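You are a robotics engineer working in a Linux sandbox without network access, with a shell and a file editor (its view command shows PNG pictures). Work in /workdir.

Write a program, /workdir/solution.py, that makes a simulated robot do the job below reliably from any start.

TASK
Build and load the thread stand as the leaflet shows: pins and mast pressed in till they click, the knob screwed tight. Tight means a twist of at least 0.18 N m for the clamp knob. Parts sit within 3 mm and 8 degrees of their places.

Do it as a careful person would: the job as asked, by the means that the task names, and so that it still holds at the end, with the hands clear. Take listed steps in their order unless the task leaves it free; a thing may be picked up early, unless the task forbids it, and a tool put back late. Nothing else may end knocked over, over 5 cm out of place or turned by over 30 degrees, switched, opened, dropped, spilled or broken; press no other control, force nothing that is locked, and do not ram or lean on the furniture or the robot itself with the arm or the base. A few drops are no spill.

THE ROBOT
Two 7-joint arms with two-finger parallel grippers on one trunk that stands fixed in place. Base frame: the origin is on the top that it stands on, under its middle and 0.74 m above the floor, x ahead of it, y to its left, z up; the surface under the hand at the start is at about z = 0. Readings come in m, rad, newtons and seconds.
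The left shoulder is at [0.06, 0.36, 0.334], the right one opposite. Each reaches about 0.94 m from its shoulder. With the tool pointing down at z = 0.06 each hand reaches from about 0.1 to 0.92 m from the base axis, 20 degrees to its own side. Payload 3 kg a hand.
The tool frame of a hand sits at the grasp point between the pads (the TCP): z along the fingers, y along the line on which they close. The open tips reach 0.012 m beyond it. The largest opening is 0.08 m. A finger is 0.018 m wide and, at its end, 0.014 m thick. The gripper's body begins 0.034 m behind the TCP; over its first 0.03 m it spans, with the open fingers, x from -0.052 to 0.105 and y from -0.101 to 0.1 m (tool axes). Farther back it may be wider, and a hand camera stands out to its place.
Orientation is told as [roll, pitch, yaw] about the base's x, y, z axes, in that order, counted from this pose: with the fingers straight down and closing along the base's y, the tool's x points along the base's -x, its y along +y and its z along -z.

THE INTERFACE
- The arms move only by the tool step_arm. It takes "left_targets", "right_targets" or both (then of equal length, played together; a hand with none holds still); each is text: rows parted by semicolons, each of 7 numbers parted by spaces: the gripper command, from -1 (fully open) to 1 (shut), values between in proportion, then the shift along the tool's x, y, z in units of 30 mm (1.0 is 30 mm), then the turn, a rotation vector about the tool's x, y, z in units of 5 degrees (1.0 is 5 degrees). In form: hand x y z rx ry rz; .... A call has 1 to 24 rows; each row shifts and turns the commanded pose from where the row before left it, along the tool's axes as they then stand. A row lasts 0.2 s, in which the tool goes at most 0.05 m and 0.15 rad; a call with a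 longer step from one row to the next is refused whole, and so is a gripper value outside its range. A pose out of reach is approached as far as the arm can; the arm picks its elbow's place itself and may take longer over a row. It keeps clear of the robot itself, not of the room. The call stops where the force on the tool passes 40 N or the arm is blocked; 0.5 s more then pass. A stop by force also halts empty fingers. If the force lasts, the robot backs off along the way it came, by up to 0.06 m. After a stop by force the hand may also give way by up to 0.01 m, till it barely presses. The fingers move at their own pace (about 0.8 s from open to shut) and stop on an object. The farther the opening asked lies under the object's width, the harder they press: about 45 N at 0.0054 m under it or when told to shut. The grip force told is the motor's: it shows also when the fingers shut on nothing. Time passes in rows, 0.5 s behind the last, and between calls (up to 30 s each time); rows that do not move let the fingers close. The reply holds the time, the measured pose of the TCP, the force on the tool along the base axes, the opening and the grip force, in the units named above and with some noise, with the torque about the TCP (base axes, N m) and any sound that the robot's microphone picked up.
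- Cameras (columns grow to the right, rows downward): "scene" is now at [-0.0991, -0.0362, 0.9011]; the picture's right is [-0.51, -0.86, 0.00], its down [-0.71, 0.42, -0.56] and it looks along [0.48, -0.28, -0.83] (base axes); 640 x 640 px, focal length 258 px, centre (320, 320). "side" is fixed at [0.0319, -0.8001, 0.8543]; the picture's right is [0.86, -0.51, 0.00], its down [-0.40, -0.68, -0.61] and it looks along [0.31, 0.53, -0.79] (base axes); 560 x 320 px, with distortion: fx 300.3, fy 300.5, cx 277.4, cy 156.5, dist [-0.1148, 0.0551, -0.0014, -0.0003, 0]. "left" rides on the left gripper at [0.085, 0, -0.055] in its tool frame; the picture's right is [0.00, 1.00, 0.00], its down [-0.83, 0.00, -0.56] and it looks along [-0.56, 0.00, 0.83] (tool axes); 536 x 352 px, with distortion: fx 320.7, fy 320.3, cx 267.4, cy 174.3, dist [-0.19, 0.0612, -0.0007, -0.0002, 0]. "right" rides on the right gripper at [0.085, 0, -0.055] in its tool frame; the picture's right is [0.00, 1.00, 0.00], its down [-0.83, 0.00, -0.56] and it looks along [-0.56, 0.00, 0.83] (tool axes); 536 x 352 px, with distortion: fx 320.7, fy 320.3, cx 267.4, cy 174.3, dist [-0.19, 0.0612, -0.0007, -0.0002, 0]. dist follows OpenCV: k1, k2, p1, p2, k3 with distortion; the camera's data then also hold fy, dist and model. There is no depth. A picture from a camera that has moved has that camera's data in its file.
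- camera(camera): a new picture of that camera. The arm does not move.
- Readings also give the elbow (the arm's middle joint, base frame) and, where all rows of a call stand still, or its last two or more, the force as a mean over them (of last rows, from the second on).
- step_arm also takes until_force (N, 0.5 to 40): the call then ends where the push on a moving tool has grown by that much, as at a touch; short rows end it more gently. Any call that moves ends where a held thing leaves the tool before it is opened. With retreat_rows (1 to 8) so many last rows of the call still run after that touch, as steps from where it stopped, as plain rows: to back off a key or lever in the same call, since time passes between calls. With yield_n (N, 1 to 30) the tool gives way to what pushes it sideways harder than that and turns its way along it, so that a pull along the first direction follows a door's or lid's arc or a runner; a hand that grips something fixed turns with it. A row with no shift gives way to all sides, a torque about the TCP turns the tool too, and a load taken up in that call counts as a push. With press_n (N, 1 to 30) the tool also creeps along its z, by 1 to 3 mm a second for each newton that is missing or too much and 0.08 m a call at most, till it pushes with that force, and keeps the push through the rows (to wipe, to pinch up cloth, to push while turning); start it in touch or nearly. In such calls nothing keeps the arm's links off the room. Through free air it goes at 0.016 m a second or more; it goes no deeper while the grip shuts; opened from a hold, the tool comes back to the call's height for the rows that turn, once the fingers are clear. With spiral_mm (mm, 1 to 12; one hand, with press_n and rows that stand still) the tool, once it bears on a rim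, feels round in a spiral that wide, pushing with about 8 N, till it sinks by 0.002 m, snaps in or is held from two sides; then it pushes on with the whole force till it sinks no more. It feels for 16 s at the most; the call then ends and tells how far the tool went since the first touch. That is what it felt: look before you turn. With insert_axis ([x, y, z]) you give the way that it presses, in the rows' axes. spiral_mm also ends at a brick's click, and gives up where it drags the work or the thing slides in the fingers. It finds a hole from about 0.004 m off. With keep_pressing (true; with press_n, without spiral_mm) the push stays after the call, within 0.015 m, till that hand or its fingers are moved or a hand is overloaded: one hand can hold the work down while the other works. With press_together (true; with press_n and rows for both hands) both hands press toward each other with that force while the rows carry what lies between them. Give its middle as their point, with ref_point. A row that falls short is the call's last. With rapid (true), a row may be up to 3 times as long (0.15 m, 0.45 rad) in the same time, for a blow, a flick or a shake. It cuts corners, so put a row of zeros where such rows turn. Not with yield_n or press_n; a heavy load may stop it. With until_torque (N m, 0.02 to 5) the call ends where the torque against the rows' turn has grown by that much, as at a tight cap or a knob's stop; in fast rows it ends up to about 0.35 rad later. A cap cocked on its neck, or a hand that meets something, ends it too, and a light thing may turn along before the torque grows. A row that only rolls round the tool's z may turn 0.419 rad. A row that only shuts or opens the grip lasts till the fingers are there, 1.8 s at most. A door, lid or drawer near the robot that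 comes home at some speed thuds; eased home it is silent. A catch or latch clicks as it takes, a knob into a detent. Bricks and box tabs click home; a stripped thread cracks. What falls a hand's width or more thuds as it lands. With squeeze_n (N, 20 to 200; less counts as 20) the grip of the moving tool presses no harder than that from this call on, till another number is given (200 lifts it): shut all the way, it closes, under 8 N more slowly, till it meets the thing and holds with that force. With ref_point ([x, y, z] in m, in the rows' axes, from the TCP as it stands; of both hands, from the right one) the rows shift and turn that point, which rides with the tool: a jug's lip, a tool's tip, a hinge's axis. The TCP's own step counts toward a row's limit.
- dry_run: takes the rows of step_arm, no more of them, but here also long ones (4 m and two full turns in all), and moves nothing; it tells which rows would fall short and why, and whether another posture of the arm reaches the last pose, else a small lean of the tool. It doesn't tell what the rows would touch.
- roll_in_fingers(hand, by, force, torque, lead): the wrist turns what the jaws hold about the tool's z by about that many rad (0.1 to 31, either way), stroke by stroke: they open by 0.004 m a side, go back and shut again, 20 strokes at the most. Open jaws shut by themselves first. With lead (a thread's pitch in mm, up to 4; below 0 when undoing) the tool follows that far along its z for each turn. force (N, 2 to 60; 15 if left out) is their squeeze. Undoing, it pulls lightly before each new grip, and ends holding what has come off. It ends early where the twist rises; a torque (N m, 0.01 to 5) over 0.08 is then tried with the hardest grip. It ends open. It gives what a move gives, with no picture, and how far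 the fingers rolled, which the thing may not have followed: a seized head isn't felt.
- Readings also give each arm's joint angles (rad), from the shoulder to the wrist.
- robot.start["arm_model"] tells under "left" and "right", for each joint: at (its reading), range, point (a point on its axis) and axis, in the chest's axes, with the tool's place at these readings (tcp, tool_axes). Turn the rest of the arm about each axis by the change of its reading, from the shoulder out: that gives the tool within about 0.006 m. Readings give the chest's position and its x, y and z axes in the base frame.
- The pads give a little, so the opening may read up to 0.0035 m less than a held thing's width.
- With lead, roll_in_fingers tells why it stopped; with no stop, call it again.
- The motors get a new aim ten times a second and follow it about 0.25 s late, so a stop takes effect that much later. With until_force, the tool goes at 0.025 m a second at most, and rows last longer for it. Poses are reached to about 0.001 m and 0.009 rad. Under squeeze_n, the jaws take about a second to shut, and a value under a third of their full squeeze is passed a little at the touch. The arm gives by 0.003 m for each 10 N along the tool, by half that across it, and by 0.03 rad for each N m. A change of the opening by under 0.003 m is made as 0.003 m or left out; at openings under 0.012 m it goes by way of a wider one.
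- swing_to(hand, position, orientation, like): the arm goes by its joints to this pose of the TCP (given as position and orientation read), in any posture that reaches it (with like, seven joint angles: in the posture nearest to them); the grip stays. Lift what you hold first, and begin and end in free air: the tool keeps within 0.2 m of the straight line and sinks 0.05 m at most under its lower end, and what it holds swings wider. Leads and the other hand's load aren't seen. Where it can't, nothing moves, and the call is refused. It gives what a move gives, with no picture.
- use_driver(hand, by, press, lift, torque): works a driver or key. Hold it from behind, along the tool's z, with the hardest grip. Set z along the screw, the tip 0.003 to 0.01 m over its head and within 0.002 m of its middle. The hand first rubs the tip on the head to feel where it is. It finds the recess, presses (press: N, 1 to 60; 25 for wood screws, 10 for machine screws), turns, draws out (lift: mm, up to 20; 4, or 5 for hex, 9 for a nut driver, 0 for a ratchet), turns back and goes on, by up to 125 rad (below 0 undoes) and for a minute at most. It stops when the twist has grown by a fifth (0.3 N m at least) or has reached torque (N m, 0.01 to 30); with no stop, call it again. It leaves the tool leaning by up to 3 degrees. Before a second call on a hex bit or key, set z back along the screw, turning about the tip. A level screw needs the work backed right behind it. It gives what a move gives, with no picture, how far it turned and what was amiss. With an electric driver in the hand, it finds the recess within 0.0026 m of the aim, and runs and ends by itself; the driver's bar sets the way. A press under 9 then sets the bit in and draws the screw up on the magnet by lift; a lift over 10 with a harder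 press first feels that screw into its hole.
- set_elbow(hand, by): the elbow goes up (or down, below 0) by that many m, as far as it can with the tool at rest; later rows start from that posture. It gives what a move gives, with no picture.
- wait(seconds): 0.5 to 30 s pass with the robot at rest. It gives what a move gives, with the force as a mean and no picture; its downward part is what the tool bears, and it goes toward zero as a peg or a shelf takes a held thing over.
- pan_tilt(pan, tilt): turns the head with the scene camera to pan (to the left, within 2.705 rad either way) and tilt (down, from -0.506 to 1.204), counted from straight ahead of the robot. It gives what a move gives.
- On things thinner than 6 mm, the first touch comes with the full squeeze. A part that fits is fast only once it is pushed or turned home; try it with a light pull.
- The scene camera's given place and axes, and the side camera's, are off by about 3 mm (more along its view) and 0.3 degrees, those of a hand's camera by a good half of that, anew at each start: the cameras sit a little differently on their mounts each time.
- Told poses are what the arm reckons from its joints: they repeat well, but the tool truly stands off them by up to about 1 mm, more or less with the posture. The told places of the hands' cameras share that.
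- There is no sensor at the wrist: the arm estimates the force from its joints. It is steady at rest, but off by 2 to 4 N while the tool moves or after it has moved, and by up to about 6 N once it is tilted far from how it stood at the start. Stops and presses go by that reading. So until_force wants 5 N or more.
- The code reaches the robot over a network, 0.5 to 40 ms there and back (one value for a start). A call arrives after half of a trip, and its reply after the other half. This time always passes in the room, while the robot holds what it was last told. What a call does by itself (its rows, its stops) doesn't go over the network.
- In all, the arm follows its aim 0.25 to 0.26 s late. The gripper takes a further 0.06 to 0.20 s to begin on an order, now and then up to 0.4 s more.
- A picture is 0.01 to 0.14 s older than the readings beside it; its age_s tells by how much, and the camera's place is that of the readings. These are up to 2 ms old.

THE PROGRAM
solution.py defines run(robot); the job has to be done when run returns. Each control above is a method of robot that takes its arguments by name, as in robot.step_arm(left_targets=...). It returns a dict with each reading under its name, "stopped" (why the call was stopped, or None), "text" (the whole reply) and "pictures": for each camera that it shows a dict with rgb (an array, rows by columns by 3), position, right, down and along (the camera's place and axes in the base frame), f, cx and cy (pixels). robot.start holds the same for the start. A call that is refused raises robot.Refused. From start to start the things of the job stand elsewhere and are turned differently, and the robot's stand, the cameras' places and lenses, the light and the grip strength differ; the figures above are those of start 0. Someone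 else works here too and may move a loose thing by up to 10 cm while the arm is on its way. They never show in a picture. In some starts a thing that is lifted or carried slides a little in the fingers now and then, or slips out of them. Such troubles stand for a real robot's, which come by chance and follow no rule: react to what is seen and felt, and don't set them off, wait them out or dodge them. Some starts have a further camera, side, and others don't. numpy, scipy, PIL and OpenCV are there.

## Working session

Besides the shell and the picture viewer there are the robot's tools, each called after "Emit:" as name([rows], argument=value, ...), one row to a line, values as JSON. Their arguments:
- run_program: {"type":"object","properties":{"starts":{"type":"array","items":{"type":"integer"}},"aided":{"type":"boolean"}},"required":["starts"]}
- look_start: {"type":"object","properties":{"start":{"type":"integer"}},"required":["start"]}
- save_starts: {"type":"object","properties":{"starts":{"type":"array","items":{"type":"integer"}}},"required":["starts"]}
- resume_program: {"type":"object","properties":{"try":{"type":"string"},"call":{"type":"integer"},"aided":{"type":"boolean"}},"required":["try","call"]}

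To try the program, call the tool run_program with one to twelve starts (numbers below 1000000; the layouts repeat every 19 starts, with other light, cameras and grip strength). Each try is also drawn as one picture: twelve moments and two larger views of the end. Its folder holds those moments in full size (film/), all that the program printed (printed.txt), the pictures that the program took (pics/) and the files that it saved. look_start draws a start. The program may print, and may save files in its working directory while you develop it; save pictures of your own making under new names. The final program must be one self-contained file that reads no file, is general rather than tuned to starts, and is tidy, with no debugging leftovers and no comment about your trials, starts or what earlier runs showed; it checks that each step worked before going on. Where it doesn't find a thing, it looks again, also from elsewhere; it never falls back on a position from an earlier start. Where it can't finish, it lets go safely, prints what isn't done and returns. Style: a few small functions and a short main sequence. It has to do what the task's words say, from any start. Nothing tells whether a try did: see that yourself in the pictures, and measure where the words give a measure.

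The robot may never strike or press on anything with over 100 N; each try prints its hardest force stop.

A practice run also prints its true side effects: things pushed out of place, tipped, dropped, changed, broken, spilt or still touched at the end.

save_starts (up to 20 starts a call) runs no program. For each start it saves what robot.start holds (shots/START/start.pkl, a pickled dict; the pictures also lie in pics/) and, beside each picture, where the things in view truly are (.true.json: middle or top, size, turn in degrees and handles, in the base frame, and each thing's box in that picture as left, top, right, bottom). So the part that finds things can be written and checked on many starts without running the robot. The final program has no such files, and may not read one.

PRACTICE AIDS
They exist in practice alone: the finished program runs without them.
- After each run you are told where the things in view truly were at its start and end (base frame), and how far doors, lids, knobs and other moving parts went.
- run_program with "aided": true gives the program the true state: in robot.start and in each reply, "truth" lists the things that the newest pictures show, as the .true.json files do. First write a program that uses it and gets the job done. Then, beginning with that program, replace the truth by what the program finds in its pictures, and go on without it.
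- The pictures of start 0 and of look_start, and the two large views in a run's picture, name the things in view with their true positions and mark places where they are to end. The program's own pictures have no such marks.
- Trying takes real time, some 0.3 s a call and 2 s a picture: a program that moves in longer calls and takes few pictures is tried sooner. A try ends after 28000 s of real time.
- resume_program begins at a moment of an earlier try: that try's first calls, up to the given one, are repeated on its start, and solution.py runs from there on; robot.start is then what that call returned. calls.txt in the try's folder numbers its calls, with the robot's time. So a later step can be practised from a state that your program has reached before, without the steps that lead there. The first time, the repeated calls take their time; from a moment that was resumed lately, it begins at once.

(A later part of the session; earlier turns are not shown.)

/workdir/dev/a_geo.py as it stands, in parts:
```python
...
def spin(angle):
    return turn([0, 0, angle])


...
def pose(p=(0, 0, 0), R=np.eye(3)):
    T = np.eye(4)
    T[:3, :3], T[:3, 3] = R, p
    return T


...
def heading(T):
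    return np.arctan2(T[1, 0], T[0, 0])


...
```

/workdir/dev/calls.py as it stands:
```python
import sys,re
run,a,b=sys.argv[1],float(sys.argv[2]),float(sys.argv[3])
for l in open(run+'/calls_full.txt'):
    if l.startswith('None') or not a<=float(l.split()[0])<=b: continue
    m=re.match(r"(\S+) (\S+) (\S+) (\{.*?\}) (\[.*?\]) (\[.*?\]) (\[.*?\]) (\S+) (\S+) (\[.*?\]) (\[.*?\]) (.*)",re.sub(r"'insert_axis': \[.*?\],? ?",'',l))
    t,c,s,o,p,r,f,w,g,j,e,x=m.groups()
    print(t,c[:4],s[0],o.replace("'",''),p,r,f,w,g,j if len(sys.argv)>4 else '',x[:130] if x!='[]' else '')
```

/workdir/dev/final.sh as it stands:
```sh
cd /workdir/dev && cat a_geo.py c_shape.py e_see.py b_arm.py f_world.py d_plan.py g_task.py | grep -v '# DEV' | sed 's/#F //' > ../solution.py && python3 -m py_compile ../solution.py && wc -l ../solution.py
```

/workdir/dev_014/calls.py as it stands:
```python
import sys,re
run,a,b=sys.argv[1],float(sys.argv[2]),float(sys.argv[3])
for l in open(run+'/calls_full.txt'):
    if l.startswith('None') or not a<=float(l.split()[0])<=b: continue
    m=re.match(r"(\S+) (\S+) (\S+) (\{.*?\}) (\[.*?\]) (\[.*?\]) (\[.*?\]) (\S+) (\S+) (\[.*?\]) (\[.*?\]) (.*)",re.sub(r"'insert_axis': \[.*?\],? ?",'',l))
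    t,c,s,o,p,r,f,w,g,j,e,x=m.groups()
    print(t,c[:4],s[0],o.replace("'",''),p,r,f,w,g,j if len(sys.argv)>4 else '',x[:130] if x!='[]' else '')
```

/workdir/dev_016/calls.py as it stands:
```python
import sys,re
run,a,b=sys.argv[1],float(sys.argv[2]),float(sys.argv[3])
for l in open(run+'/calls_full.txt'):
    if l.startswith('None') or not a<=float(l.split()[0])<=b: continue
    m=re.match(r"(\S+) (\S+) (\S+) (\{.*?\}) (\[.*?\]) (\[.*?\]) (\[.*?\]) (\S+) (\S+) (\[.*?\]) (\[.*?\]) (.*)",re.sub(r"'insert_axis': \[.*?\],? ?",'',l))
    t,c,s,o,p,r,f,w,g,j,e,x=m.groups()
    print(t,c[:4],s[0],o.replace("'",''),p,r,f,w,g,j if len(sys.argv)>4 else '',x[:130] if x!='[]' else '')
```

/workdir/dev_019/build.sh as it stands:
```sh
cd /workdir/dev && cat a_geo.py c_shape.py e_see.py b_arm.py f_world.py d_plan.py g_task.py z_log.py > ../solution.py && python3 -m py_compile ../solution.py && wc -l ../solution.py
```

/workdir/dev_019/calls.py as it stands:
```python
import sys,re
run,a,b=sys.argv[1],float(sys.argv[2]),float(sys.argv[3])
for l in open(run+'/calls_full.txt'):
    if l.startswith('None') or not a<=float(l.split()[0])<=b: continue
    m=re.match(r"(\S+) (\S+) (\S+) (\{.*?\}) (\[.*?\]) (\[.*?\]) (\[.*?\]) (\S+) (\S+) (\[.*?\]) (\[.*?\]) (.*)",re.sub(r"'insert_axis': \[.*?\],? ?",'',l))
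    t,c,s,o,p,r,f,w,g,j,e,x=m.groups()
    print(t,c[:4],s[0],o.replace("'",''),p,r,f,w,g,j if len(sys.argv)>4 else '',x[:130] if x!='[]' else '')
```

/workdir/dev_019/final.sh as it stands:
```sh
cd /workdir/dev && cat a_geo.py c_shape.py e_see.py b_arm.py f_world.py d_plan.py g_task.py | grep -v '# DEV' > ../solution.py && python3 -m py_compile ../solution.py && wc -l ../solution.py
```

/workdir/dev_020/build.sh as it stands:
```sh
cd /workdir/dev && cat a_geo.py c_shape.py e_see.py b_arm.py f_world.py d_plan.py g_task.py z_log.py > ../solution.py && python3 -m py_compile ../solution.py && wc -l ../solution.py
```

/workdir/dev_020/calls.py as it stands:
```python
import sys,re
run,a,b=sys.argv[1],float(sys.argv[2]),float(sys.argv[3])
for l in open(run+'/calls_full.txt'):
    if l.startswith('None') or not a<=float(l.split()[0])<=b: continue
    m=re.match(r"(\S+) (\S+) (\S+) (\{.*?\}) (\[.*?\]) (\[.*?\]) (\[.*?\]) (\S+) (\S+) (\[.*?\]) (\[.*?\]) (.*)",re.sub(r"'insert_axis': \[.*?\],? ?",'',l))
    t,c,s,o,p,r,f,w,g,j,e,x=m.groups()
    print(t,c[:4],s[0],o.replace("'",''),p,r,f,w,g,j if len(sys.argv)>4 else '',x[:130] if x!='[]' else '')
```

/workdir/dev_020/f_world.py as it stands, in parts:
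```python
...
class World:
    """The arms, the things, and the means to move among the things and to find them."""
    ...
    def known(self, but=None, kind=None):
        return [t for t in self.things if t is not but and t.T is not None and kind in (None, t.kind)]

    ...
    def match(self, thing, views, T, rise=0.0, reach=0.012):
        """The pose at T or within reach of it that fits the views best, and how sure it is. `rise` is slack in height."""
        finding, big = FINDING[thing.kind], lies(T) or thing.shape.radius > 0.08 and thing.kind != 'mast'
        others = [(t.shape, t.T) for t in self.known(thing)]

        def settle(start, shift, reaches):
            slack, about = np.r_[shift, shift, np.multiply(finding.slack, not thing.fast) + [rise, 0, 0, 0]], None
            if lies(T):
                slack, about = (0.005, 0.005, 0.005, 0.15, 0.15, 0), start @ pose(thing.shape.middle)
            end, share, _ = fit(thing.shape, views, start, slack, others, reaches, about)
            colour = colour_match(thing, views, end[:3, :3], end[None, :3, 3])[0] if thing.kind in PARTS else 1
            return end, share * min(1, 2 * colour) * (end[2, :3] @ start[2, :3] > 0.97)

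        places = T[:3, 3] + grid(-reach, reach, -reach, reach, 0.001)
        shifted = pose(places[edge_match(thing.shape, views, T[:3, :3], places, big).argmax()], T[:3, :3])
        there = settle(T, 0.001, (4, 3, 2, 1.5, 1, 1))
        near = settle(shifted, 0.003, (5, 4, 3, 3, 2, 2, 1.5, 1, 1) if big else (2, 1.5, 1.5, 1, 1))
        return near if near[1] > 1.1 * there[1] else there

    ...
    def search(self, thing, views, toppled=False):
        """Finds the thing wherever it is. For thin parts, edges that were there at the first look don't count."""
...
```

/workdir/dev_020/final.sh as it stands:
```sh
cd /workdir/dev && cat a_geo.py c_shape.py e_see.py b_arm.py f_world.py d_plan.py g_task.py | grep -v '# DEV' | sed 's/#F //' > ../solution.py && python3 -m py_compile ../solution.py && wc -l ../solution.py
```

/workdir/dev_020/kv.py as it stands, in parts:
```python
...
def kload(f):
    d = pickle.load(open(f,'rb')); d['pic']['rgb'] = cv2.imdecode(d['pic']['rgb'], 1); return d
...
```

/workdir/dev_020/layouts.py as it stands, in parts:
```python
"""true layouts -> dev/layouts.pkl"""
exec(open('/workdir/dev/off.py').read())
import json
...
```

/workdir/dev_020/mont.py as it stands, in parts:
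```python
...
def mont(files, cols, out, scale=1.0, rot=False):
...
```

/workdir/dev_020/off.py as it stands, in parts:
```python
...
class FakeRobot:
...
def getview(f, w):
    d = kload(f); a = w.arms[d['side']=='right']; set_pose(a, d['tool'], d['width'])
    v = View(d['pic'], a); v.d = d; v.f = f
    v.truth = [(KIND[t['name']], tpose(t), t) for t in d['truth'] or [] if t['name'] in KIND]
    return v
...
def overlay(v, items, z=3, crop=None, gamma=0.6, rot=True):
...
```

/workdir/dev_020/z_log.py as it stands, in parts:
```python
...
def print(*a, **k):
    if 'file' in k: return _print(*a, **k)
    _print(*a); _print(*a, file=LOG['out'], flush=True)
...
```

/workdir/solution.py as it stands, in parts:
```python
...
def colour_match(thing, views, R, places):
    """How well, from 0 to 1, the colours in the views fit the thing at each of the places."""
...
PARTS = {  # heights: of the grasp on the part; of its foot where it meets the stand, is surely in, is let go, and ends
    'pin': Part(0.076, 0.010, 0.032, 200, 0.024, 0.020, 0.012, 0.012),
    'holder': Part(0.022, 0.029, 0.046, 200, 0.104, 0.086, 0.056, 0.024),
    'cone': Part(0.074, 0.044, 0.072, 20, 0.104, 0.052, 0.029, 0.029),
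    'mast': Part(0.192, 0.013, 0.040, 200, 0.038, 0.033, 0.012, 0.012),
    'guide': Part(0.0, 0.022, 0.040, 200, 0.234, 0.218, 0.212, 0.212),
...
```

```bash
cd /workdir; cut -c1-200 runs/028_start2002/log.txt; grep -E "see.* (guide|base|mast|knob)" runs/027_start2002/log.txt | tail -8 | cut -c1-150
cat > dev/t_sq.py <<'EOF'
"""guide's yaw from the last picture of runs"""
exec(open('/workdir/dev/off.py').read())
ims=[]
for run in sys.argv[1:]:
    f=sorted(glob.glob(run+'/k*.pkl'))[-1]; w=World(FakeRobot()); d=kload(f); items=list(d['things'])
    for t in w.things: _,t.T,t.fitted=items.pop([i[0] for i in items].index(t.name))
    v=getview(f,w); v.arm.mount=d['mount']; g=w.known(kind='guide')[0]
    tr={k:t['yaw'] for k,T,t in v.truth}
    ms=[w.match(g,[v],g.T@pose(R=spin(y)),reach=0.002) for y in (-.09,0,.09)]
    print(run[-4:],'true',tr.get('guide'),'base est %.1f'%np.degrees(heading(w.base.T)),['%.1f (%.2f)'%(np.degrees(heading(T)),s) for T,s in ms])
    ims.append(overlay(v,[(g.shape,max(ms,key=lambda m:m[1])[0],(0,255,0))],z=1,gamma=.8))
mont(ims[:4],2,'/workdir/v/sq.png',1)
EOF
export OMP_NUM_THREADS=1; python dev/t_sq.py runs/027_start2002 runs/027_start200[013-9] runs/027_start201?
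```

```text
[ 727]   see k002 guide 0.12 NO  [0.293, 0.0503, 0.2113] yaw -97.7 tilt 0.8 err [-0.8, 0.3, -1.1]
The thread stand is built and loaded.
fitted 12 real 1264 pics 2
[ 475]   see k044 mast 0.41  [0.2926, 0.0495, 0.012] yaw 77.7 tilt 0.0 err [-1.4, -0.5, -0.0]
[ 481]   see k045 guide 0.86  [0.2843, -0.2201, 0.0086] yaw -19.1 tilt 5.0 err [0.3, 0.1, -0.3]
[ 494]   see k046 mast 0.40  [0.2919, 0.0499, 0.012] yaw 77.7 tilt 0.0 err [-1.1, -1.1, -0.0]
[ 504]   see k047 guide 0.73  [0.2913, 0.0485, 0.2101] yaw -103.0 tilt 1.0 err [-0.8, -1.8, -1.4]
[ 522]   see k048 knob 0.41  [0.4288, -0.245, 0.004] yaw 0.0 tilt 0.0 err [-1.2, 0.0, 0.0]
[ 536]   see k049 guide 0.34 NO  [0.292, 0.0501, 0.2114] yaw -102.9 tilt 0.2 err [-1.3, -0.1, -0.6]
[ 536]   see k049 base 0.47  [0.2498, 0.0597, 0.0] yaw -102.2 tilt 0.0 err [-1.2, -0.3, -0.0]
[ 727]   see k050 knob 0.37  [0.2927, 0.0495, 0.224] yaw 107.8 tilt 0.0 err [-0.3, -0.5, -0.0]
2002 true -98.0 base est -102.2 ['-104.1 (0.03)', '-97.8 (0.11)', '-97.7 (0.12)']
2000 true -92.0 base est -92.0 ['-92.4 (0.31)', '-92.3 (0.31)', '-92.3 (0.31)']
2001 true 5.0 base est 4.8 ['3.2 (0.34)', '4.9 (0.65)', '5.5 (0.64)']
2003 true -147.0 base est -146.8 ['-147.1 (0.77)', '-147.1 (0.77)', '-146.7 (0.77)']
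2004 true 173.0 base est 172.0 ['172.9 (0.55)', '172.9 (0.60)', '173.2 (0.62)']
2005 true -98.0 base est -97.9 ['-98.0 (0.70)', '-97.9 (0.70)', '-98.0 (0.70)']
2006 true -97.0 base est -96.1 ['-96.8 (0.66)', '-96.8 (0.73)', '-93.9 (0.40)']
2007 true 42.0 base est 41.4 ['42.2 (0.61)', '42.2 (0.63)', '42.2 (0.62)']
2008 true -21.0 base est -21.4 ['-21.4 (0.56)', '-20.8 (0.59)', '-20.8 (0.56)']
2009 true 118.0 base est 118.2 ['118.2 (0.67)', '118.1 (0.67)', '121.9 (0.24)']
2010 true 156.0 base est 155.7 ['156.0 (0.62)', '156.1 (0.62)', '156.2 (0.62)']
2011 true 100.0 base est 100.5 ['100.4 (0.59)', '100.5 (0.60)', '103.4 (0.34)']
```

View /workdir/v/sq.png

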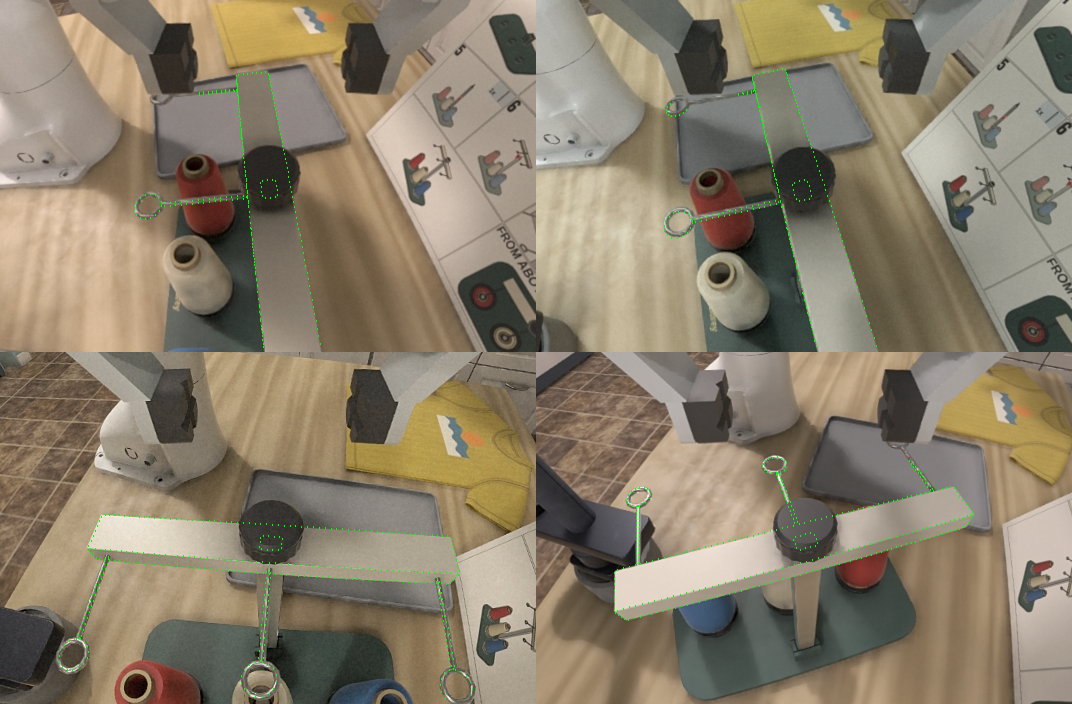

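```bash
cd /workdir; cat > dev/margins.py <<'EOF'
import sys,re,glob,collections
least={'base':.3,'guide':.55,'mast':.26,'pin':.24,'knob':.3,'cone':.3,'holder':.25}
out=collections.defaultdict(list)
for run in sys.argv[1:]:
    phase=None
    for l in open(run+'/log.txt'):
        if '==' in l: phase='reach'
        elif 'views' in l: phase=None
        elif ' down ' in l: phase='after'
        m=re.search(r'see (k\d+) (.*?) (-?\d\.\d\d)',l)
        if m and phase:
            k=m.group(2).split()[-1]; out[k,phase].append((round(float(m.group(3))/(.8*least[k]),2),run[5:8]+run[-4:]+m.group(1)))
            if phase=='reach': phase='sight'
for k in sorted(out): v=sorted(out[k]); print(k,len(v),'median',v[len(v)//2][0],v[:4])
EOF
python dev/margins.py runs/027_start20* runs/020_start10* runs/017_start1*
```

```text
('base', 'after') 12 median 2.67 [(2.5, '0272010k053'), (2.58, '017t156k029'), (2.58, '0201012k051'), (2.58, '0201014k029')]
('base', 'sight') 279 median 2.75 [(1.96, '0272002k049'), (2.08, '017t167k068'), (2.08, '0272000k049'), (2.12, '0272009k034')]
('cone', 'after') 81 median 2.96 [(2.08, '017t167k038'), (2.12, '0201014k040'), (2.29, '0272007k038'), (2.42, '0272009k050')]
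('cone', 'reach') 88 median 2.79 [(2.17, '0272000k039'), (2.21, '0272007k036'), (2.33, '0201011k033'), (2.33, '0272011k036')]
('guide', 'after') 26 median 1.73 [(1.14, '017t167k057'), (1.39, '017t158k056'), (1.55, '0201013k047'), (1.57, '0272010k057')]
('guide', 'reach') 28 median 1.89 [(1.68, '017t154k055'), (1.75, '0201012k056'), (1.75, '0272005k045'), (1.77, '0201007k055')]
('guide', 'sight') 28 median 1.43 [(0.59, '0201014k052'), (0.77, '0272002k049'), (0.84, '017t167k068'), (0.89, '0272000k049')]
('holder', 'after') 84 median 2.2 [(1.2, '017t158k029'), (1.55, '0201011k026'), (1.6, '0201013k029'), (1.75, '0272001k029')]
('holder', 'reach') 86 median 2.85 [(0.0, '0201012k024'), (1.85, '0201011k024'), (2.25, '017t162k027'), (2.3, '0272006k030')]
('knob', 'after') 27 median 1.83 [(0.08, '0201007k060'), (1.38, '0201007k074'), (1.54, '0272002k050'), (1.63, '017t162k050')]
('knob', 'reach') 30 median 1.88 [(1.42, '0201014k051'), (1.46, '0201007k072'), (1.54, '0272005k048'), (1.58, '017t162k048')]
('knob', 'sight') 2 median 2.21 [(2.12, '0201007k071'), (2.21, '0272004k051')]
('mast', 'after') 26 median 2.31 [(1.88, '0272009k053'), (1.92, '017t158k053'), (1.97, '0272000k044'), (1.97, '0272002k044')]
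('mast', 'reach') 26 median 2.5 [(1.68, '0272009k051'), (2.16, '0272000k042'), (2.21, '0272002k042'), (2.26, '0272008k042')]
('mast', 'sight') 26 median 1.97 [(1.54, '0272011k056'), (1.59, '0272008k046'), (1.68, '017t163k047'), (1.68, '0272009k055')]
('pin', 'after') 84 median 2.5 [(1.82, '017t154k017'), (1.98, '017t156k023'), (1.98, '0201011k017'), (2.03, '017t156k017')]
('pin', 'reach') 84 median 2.45 [(1.3, '0272007k015'), (1.56, '0201013k015'), (1.67, '017t158k015'), (1.67, '017t162k015')]
```

```bash
cd /workdir; python - <<'EOF'
def sub(f,a,b,c=1):
    s=open(f).read(); assert s.count(a)>=1,(f,a); open(f,'w').write(s.replace(a,b,c))
sub('dev/f_world.py','''            colour = colour_match(thing, views, end[:3, :3], end[None, :3, 3])[0] if thing.kind in PARTS else 1
''','''            colour = colour_match(thing, views, end[:3, :3], end[None, :3, 3])[0] if by_colour else 1
''')
sub('dev/f_world.py','''        others = [(t.shape, t.T) for t in self.known(thing)]
''','''        others = [(t.shape, t.T) for t in self.known(thing)]
        by_colour = thing.kind in PARTS and T[2, 3] < 0.1  # up on the mast the hand's shadow spoils the colours
''')
EOF
export OMP_NUM_THREADS=1; python dev/t_sq.py runs/027_start2002 runs/027_start2000; sh dev/build.sh; python dev/inject.py runs/027_start2002/k050.pkl 12 "named['knob'].fitted = named['knob'].fast = True"; python -m py_compile solution.py
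```

```text
2002 true -98.0 base est -102.2 ['-104.1 (0.22)', '-97.8 (0.60)', '-97.7 (0.60)']
2000 true -92.0 base est -92.0 ['-92.4 (0.65)', '-92.3 (0.63)', '-92.3 (0.62)']
1338 ../solution.py
```

Emit:
resume_program(try="027_start2002", call=361, aided=true)

```text
start 2002: the program ran to its end; ended at 829 s after 45 calls; force stops 0; side effects: none; picture: runs/029_start2002/film.png
truly, at the start (base frame, m): thread stand base middle [0.251, 0.06, 0.019], turned -102.0 degrees; cone holder middle [0.235, 0.286, 0.019], turned -90.0 degrees; red thread cone middle [0.259, 0.378, 0.052], turned -89.0 degrees; cone holder middle [0.307, 0.297, 0.019], turned -90.0 degrees; cream thread cone middle [0.415, 0.374, 0.052], turned -90.0 degrees; cone holder middle [0.416, 0.143, 0.015], turned -135.0 degrees; blue thread cone middle [0.409, 0.289, 0.052], turned -91.0 degrees; thread guide middle [0.274, -0.248, 0.017], turned -19.0 degrees; spool pin middle [0.23, -0.155, 0.05], turned -90.0 degrees; spool pin middle [0.29, -0.155, 0.05], turned -90.0 degrees; spool pin middle [0.35, -0.155, 0.05], turned -90.0 degrees; guide mast middle [0.42, -0.155, 0.115], turned -90.0 degrees; clamp knob middle [0.43, -0.245, 0.013], turned -90.0 degrees; thread stand leaflet middle [0.589, 0.029, 0.133], turned -91.0 degrees; yellow t-shirt middle [0.509, 0.59, 0.002], its own corners (two of the hem, then the upper outer ends) [[0.326, 0.725, 0.002], [0.327, 0.456, 0.005], [0.596, 0.381, 0.003], [0.596, 0.799, 0.003]], the middle of its top edge [0.67, 0.59, 0.002], 100% lying open; cone tray middle [0.325, 0.33, 0.006], turned -90.0 degrees
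truly, at the end (base frame, m): thread stand base middle [0.251, 0.06, 0.019], turned -103.0 degrees; cone holder middle [0.213, -0.02, 0.039], turned -103.0 degrees; red thread cone middle [0.25, 0.149, 0.077], turned -155.0 degrees; cone holder middle [0.232, 0.065, 0.039], turned 34.0 degrees; cream thread cone middle [0.231, 0.066, 0.077], turned -148.0 degrees; cone holder middle [0.25, 0.147, 0.039], turned -162.0 degrees; blue thread cone middle [0.213, -0.019, 0.077], turned -149.0 degrees; thread guide middle [0.264, 0.056, 0.218], turned -101.0 degrees; spool pin middle [0.232, 0.064, 0.058], turned -71.0 degrees; guide mast middle [0.293, 0.05, 0.123], turned -103.0 degrees; clamp knob middle [0.293, 0.05, 0.233], turned -3.0 degrees
The thread stand is built and loaded.
fitted 12 real 219 pics 6
```

```bash
cd /workdir; cut -c1-170 runs/029_start2002/log.txt; python dev/calls.py runs/029_start2002 730 820 | cut -c1-170 | tail -28
```

```text
[ 727]   see k002 guide 0.58  [0.2925, 0.0499, 0.2123] yaw -97.7 tilt 0.7 err [-1.2, -0.1, 0.7]
[ 737] == guide left cost 0.6026 fails 0 direct [-1.08, 0.47, 0.23, 0.15, -0.01, 0.3] [-1.1, 0.46, 0.23, 0.1, 0.0, 0.3]
[ 744]   see k003 guide 0.66  [0.2921, 0.0491, 0.2108] yaw -97.8 tilt 1.9 err [-1.4, -0.8, -0.2]
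[ 755]   see k004 guide 0.58  [0.2919, 0.0498, 0.21] yaw -101.2 tilt 2.7 err [-1.2, -0.2, -0.8]
[ 763] == knob right cost 0.8411 fails 0 direct [1.06, 0.47, 0.24, 0.04, 0.0, 0.0] [1.06, 0.47, 0.25, 0.04, 0.0, 0.0]
[ 771]   see k005 knob 0.43  [0.2929, 0.0502, 0.224] yaw 107.8 tilt 0.0 err [-0.1, 0.2, -0.0]
[ 789] roll 0.24 True
[ 802] roll 0.2469 True
[ 817] roll 0.245 True
[ 820]   see k006 knob 0.44  [0.2924, 0.0496, 0.224] yaw 107.8 tilt 0.0 err [-0.6, -0.4, -0.0]
The thread stand is built and loaded.
fitted 12 real 219 pics 6
733.9 step r {} [0.4357, -0.6557, 0.3605] [0.004, -0.007, -0.602] [1.8, -0.8, 1.7] 0.08 0.0  
737.0 step r {} [0.1896, -0.8215, 0.3603] [0.005, -0.002, -1.295] [3.1, -0.8, 0.4] 0.08 0.1  
742.4 step l {} [0.4094, 0.1212, 0.3577] [-0.007, 0.246, -1.178] [0.1, -2.4, 0.5] 0.0402 0.0  
744.4 step l {} [0.2867, 0.0108, 0.288] [-0.011, 0.297, -1.712] [0.1, -2.2, 2.3] 0.0402 0.1  
746.2 step l {until_force: 10} [0.2871, 0.0101, 0.2613] [-0.03, 0.293, -1.716] [1.0, -2.1, 2.1] 0.0402 0.1  
747.3 step l {until_force: 10} [0.2874, 0.0093, 0.2468] [-0.03, 0.291, -1.716] [1.3, -2.7, 1.2] 0.0402 0.0  
748.4 step l {until_force: 10} [0.2874, 0.0097, 0.2338] [-0.03, 0.293, -1.716] [0.7, -2.1, 1.0] 0.0402 0.0  
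749.4 step l {until_force: 10} [0.2866, 0.0089, 0.2277] [-0.03, 0.293, -1.716] [0.9, -2.0, 2.4] 0.0402 0.1  
750.7 step l {squeeze_n: 200} [0.2875, 0.0088, 0.2276] [-0.03, 0.291, -1.716] [3.9, -2.5, 1.9] 0.0212 30.3  
751.6 step l {until_force: 10} [0.2848, 0.0094, 0.2277] [-0.007, 0.298, -1.78] [5.4, -3.8, 2.7] 0.0212 29.6  
753.0 step l {} [0.2848, 0.0092, 0.2276] [-0.007, 0.3, -1.782] [1.5, -1.7, 0.7] 0.0402 0.0  
753.7 step l {} [0.2849, 0.0092, 0.2277] [-0.007, 0.3, -1.78] [1.5, -1.6, 0.7] 0.0402 0.0  
755.0 step l {} [0.2836, 0.0099, 0.2855] [-0.002, 0.299, -1.785] [-0.5, -1.8, 0.6] 0.0402 0.0  
761.3 step l {} [0.3855, 0.6892, 0.3592] [0.002, 0.066, 0.637] [2.7, -1.8, 1.0] 0.0402 0.0  
763.2 step l {} [0.1884, 0.8232, 0.3593] [0.0, -0.002, 1.3] [0.8, -2.1, 0.8] 0.0402 0.1  
769.0 step r {} [0.4713, -0.1303, 0.3599] [-0.007, 0.007, 1.143] [2.5, -0.8, -0.1] 0.05 0.1  
771.4 step r {} [0.2906, 0.0493, 0.2988] [0.0, 0.007, 1.883] [2.7, -0.4, 2.0] 0.05 0.1  
773.2 step r {until_force: 10} [0.2928, 0.05, 0.2731] [0.0, 0.007, 1.883] [1.5, 0.1, 1.7] 0.05 0.2  
774.3 step r {until_force: 10} [0.293, 0.0505, 0.2605] [0.0, 0.007, 1.883] [0.8, -0.3, 2.2] 0.05 0.1  
775.4 step r {until_force: 10} [0.2928, 0.0504, 0.2475] [0.0, 0.007, 1.883] [1.0, -1.0, 1.2] 0.05 0.1  
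776.4 step r {until_force: 10} [0.2931, 0.0507, 0.2403] [0.0, 0.007, 1.881] [0.8, -1.2, 0.6] 0.05 0.0  
788.8 roll r {hand: right, by: 12.566370614359172, lead: 1.0, torque: 0.3} [0.293, 0.0508, 0.24] [0.0, 0.006, 1.814] [1.8, -1.0, 1.6] 0.0444 0.1  ['fingers rolled: 0.017'
789.7 step r {} [0.293, 0.0503, 0.2472] [-0.001, -0.004, 1.813] [1.2, -0.5, 0.2] 0.0504 0.1  
802.2 roll r {hand: right, by: 12.566370614359172, lead: 1.0, torque: 0.3} [0.2931, 0.0506, 0.2469] [0.0, -0.004, 1.749] [2.8, -0.8, -0.7] 0.0432 0.0  ['fingers rolled: 0
803.4 step r {} [0.2932, 0.0509, 0.2452] [0.0, -0.004, 1.749] [3.1, -0.6, -0.5] 0.0502 0.1  
817.2 roll r {hand: right, by: 12.566370614359172, lead: 1.0, torque: 0.3} [0.2933, 0.0506, 0.245] [0.002, -0.003, 1.115] [0.5, -0.5, -0.1] 0.0444 0.0  ['fingers rolled: 
818.1 step r {} [0.2933, 0.0506, 0.2449] [0.002, -0.003, 1.115] [0.5, -0.6, 0.0] 0.0496 0.0  
819.6 step r {} [0.2936, 0.0506, 0.3054] [0.002, -0.005, 1.115] [1.2, -1.3, -0.7] 0.0496 0.0  
```

```bash
cd /workdir; sh dev/final.sh; rm -rf dev_021; cp -r dev dev_021; cp solution.py dev_021/final_021.py; awk 'length>130' solution.py | wc -l; grep -n -i -E "DEV|note\(|log|trial|start [0-9]|truth|open\(" solution.py | head; python -m pyflakes solution.py 2>&1 | head; tail -42 solution.py
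```

```text
1269 ../solution.py
4
267:        red, green, blue = np.log(cv2.GaussianBlur(self.image, (0, 0), 1) + 2).transpose(2, 0, 1)
347:TINTS = {  # log of red to green, of blue to green, of brightness to the table's; and how much each varies
python3.13: No module named pyflakes
            if thing.fitted:
                return True
        except Retry as trouble:
            print('%s: %s' % (name, trouble))
            with suppress(Retry):
                world.survey()
    return False


def build(world, steps):
    """Takes the steps in their order, till one fails. Returns those that are not done."""
    return list(dropwhile(lambda step: fit_part(world, *step), steps))


def steps_to_repeat(world):
    """If the guide has turned while the knob was run down, it has to be squared and the knob tightened anew."""
    guide, knob = (world.known(kind=kind)[0] for kind in ('guide', 'knob'))
    views = [world.look(min(world.arms, key=lambda arm: gap(arm.pose, knob.T)[0]))]
    world.accept(guide, [world.match(guide, views, guide.T @ pose(R=spin(yaw)), reach=0.002) for yaw in (-0.09, 0, 0.09)], 0.8)
    if is_seated(guide, seat_of(world, *STEPS[-2])):
        return []
    guide.fitted = knob.fitted = knob.fast = False
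    return STEPS[-2:]


def look_round(world):
    """Lifts the hands and surveys the table."""
    for arm in world.arms:
        with suppress(Retry):
            arm.move([raised(arm.command, max(0, 0.36 - arm.command[2, 3]))])
    with suppress(Retry):
        world.survey()


def run(robot):
    world = World(robot)
    look_round(world)
    undone = build(world, STEPS) or build(world, steps_to_repeat(world))
    for arm in world.arms:
        with suppress(Retry):
            world.park(but=arm)
    print('Not done: ' + ', '.join(name for name, _ in undone) if undone else 'The thread stand is built and loaded.')
```

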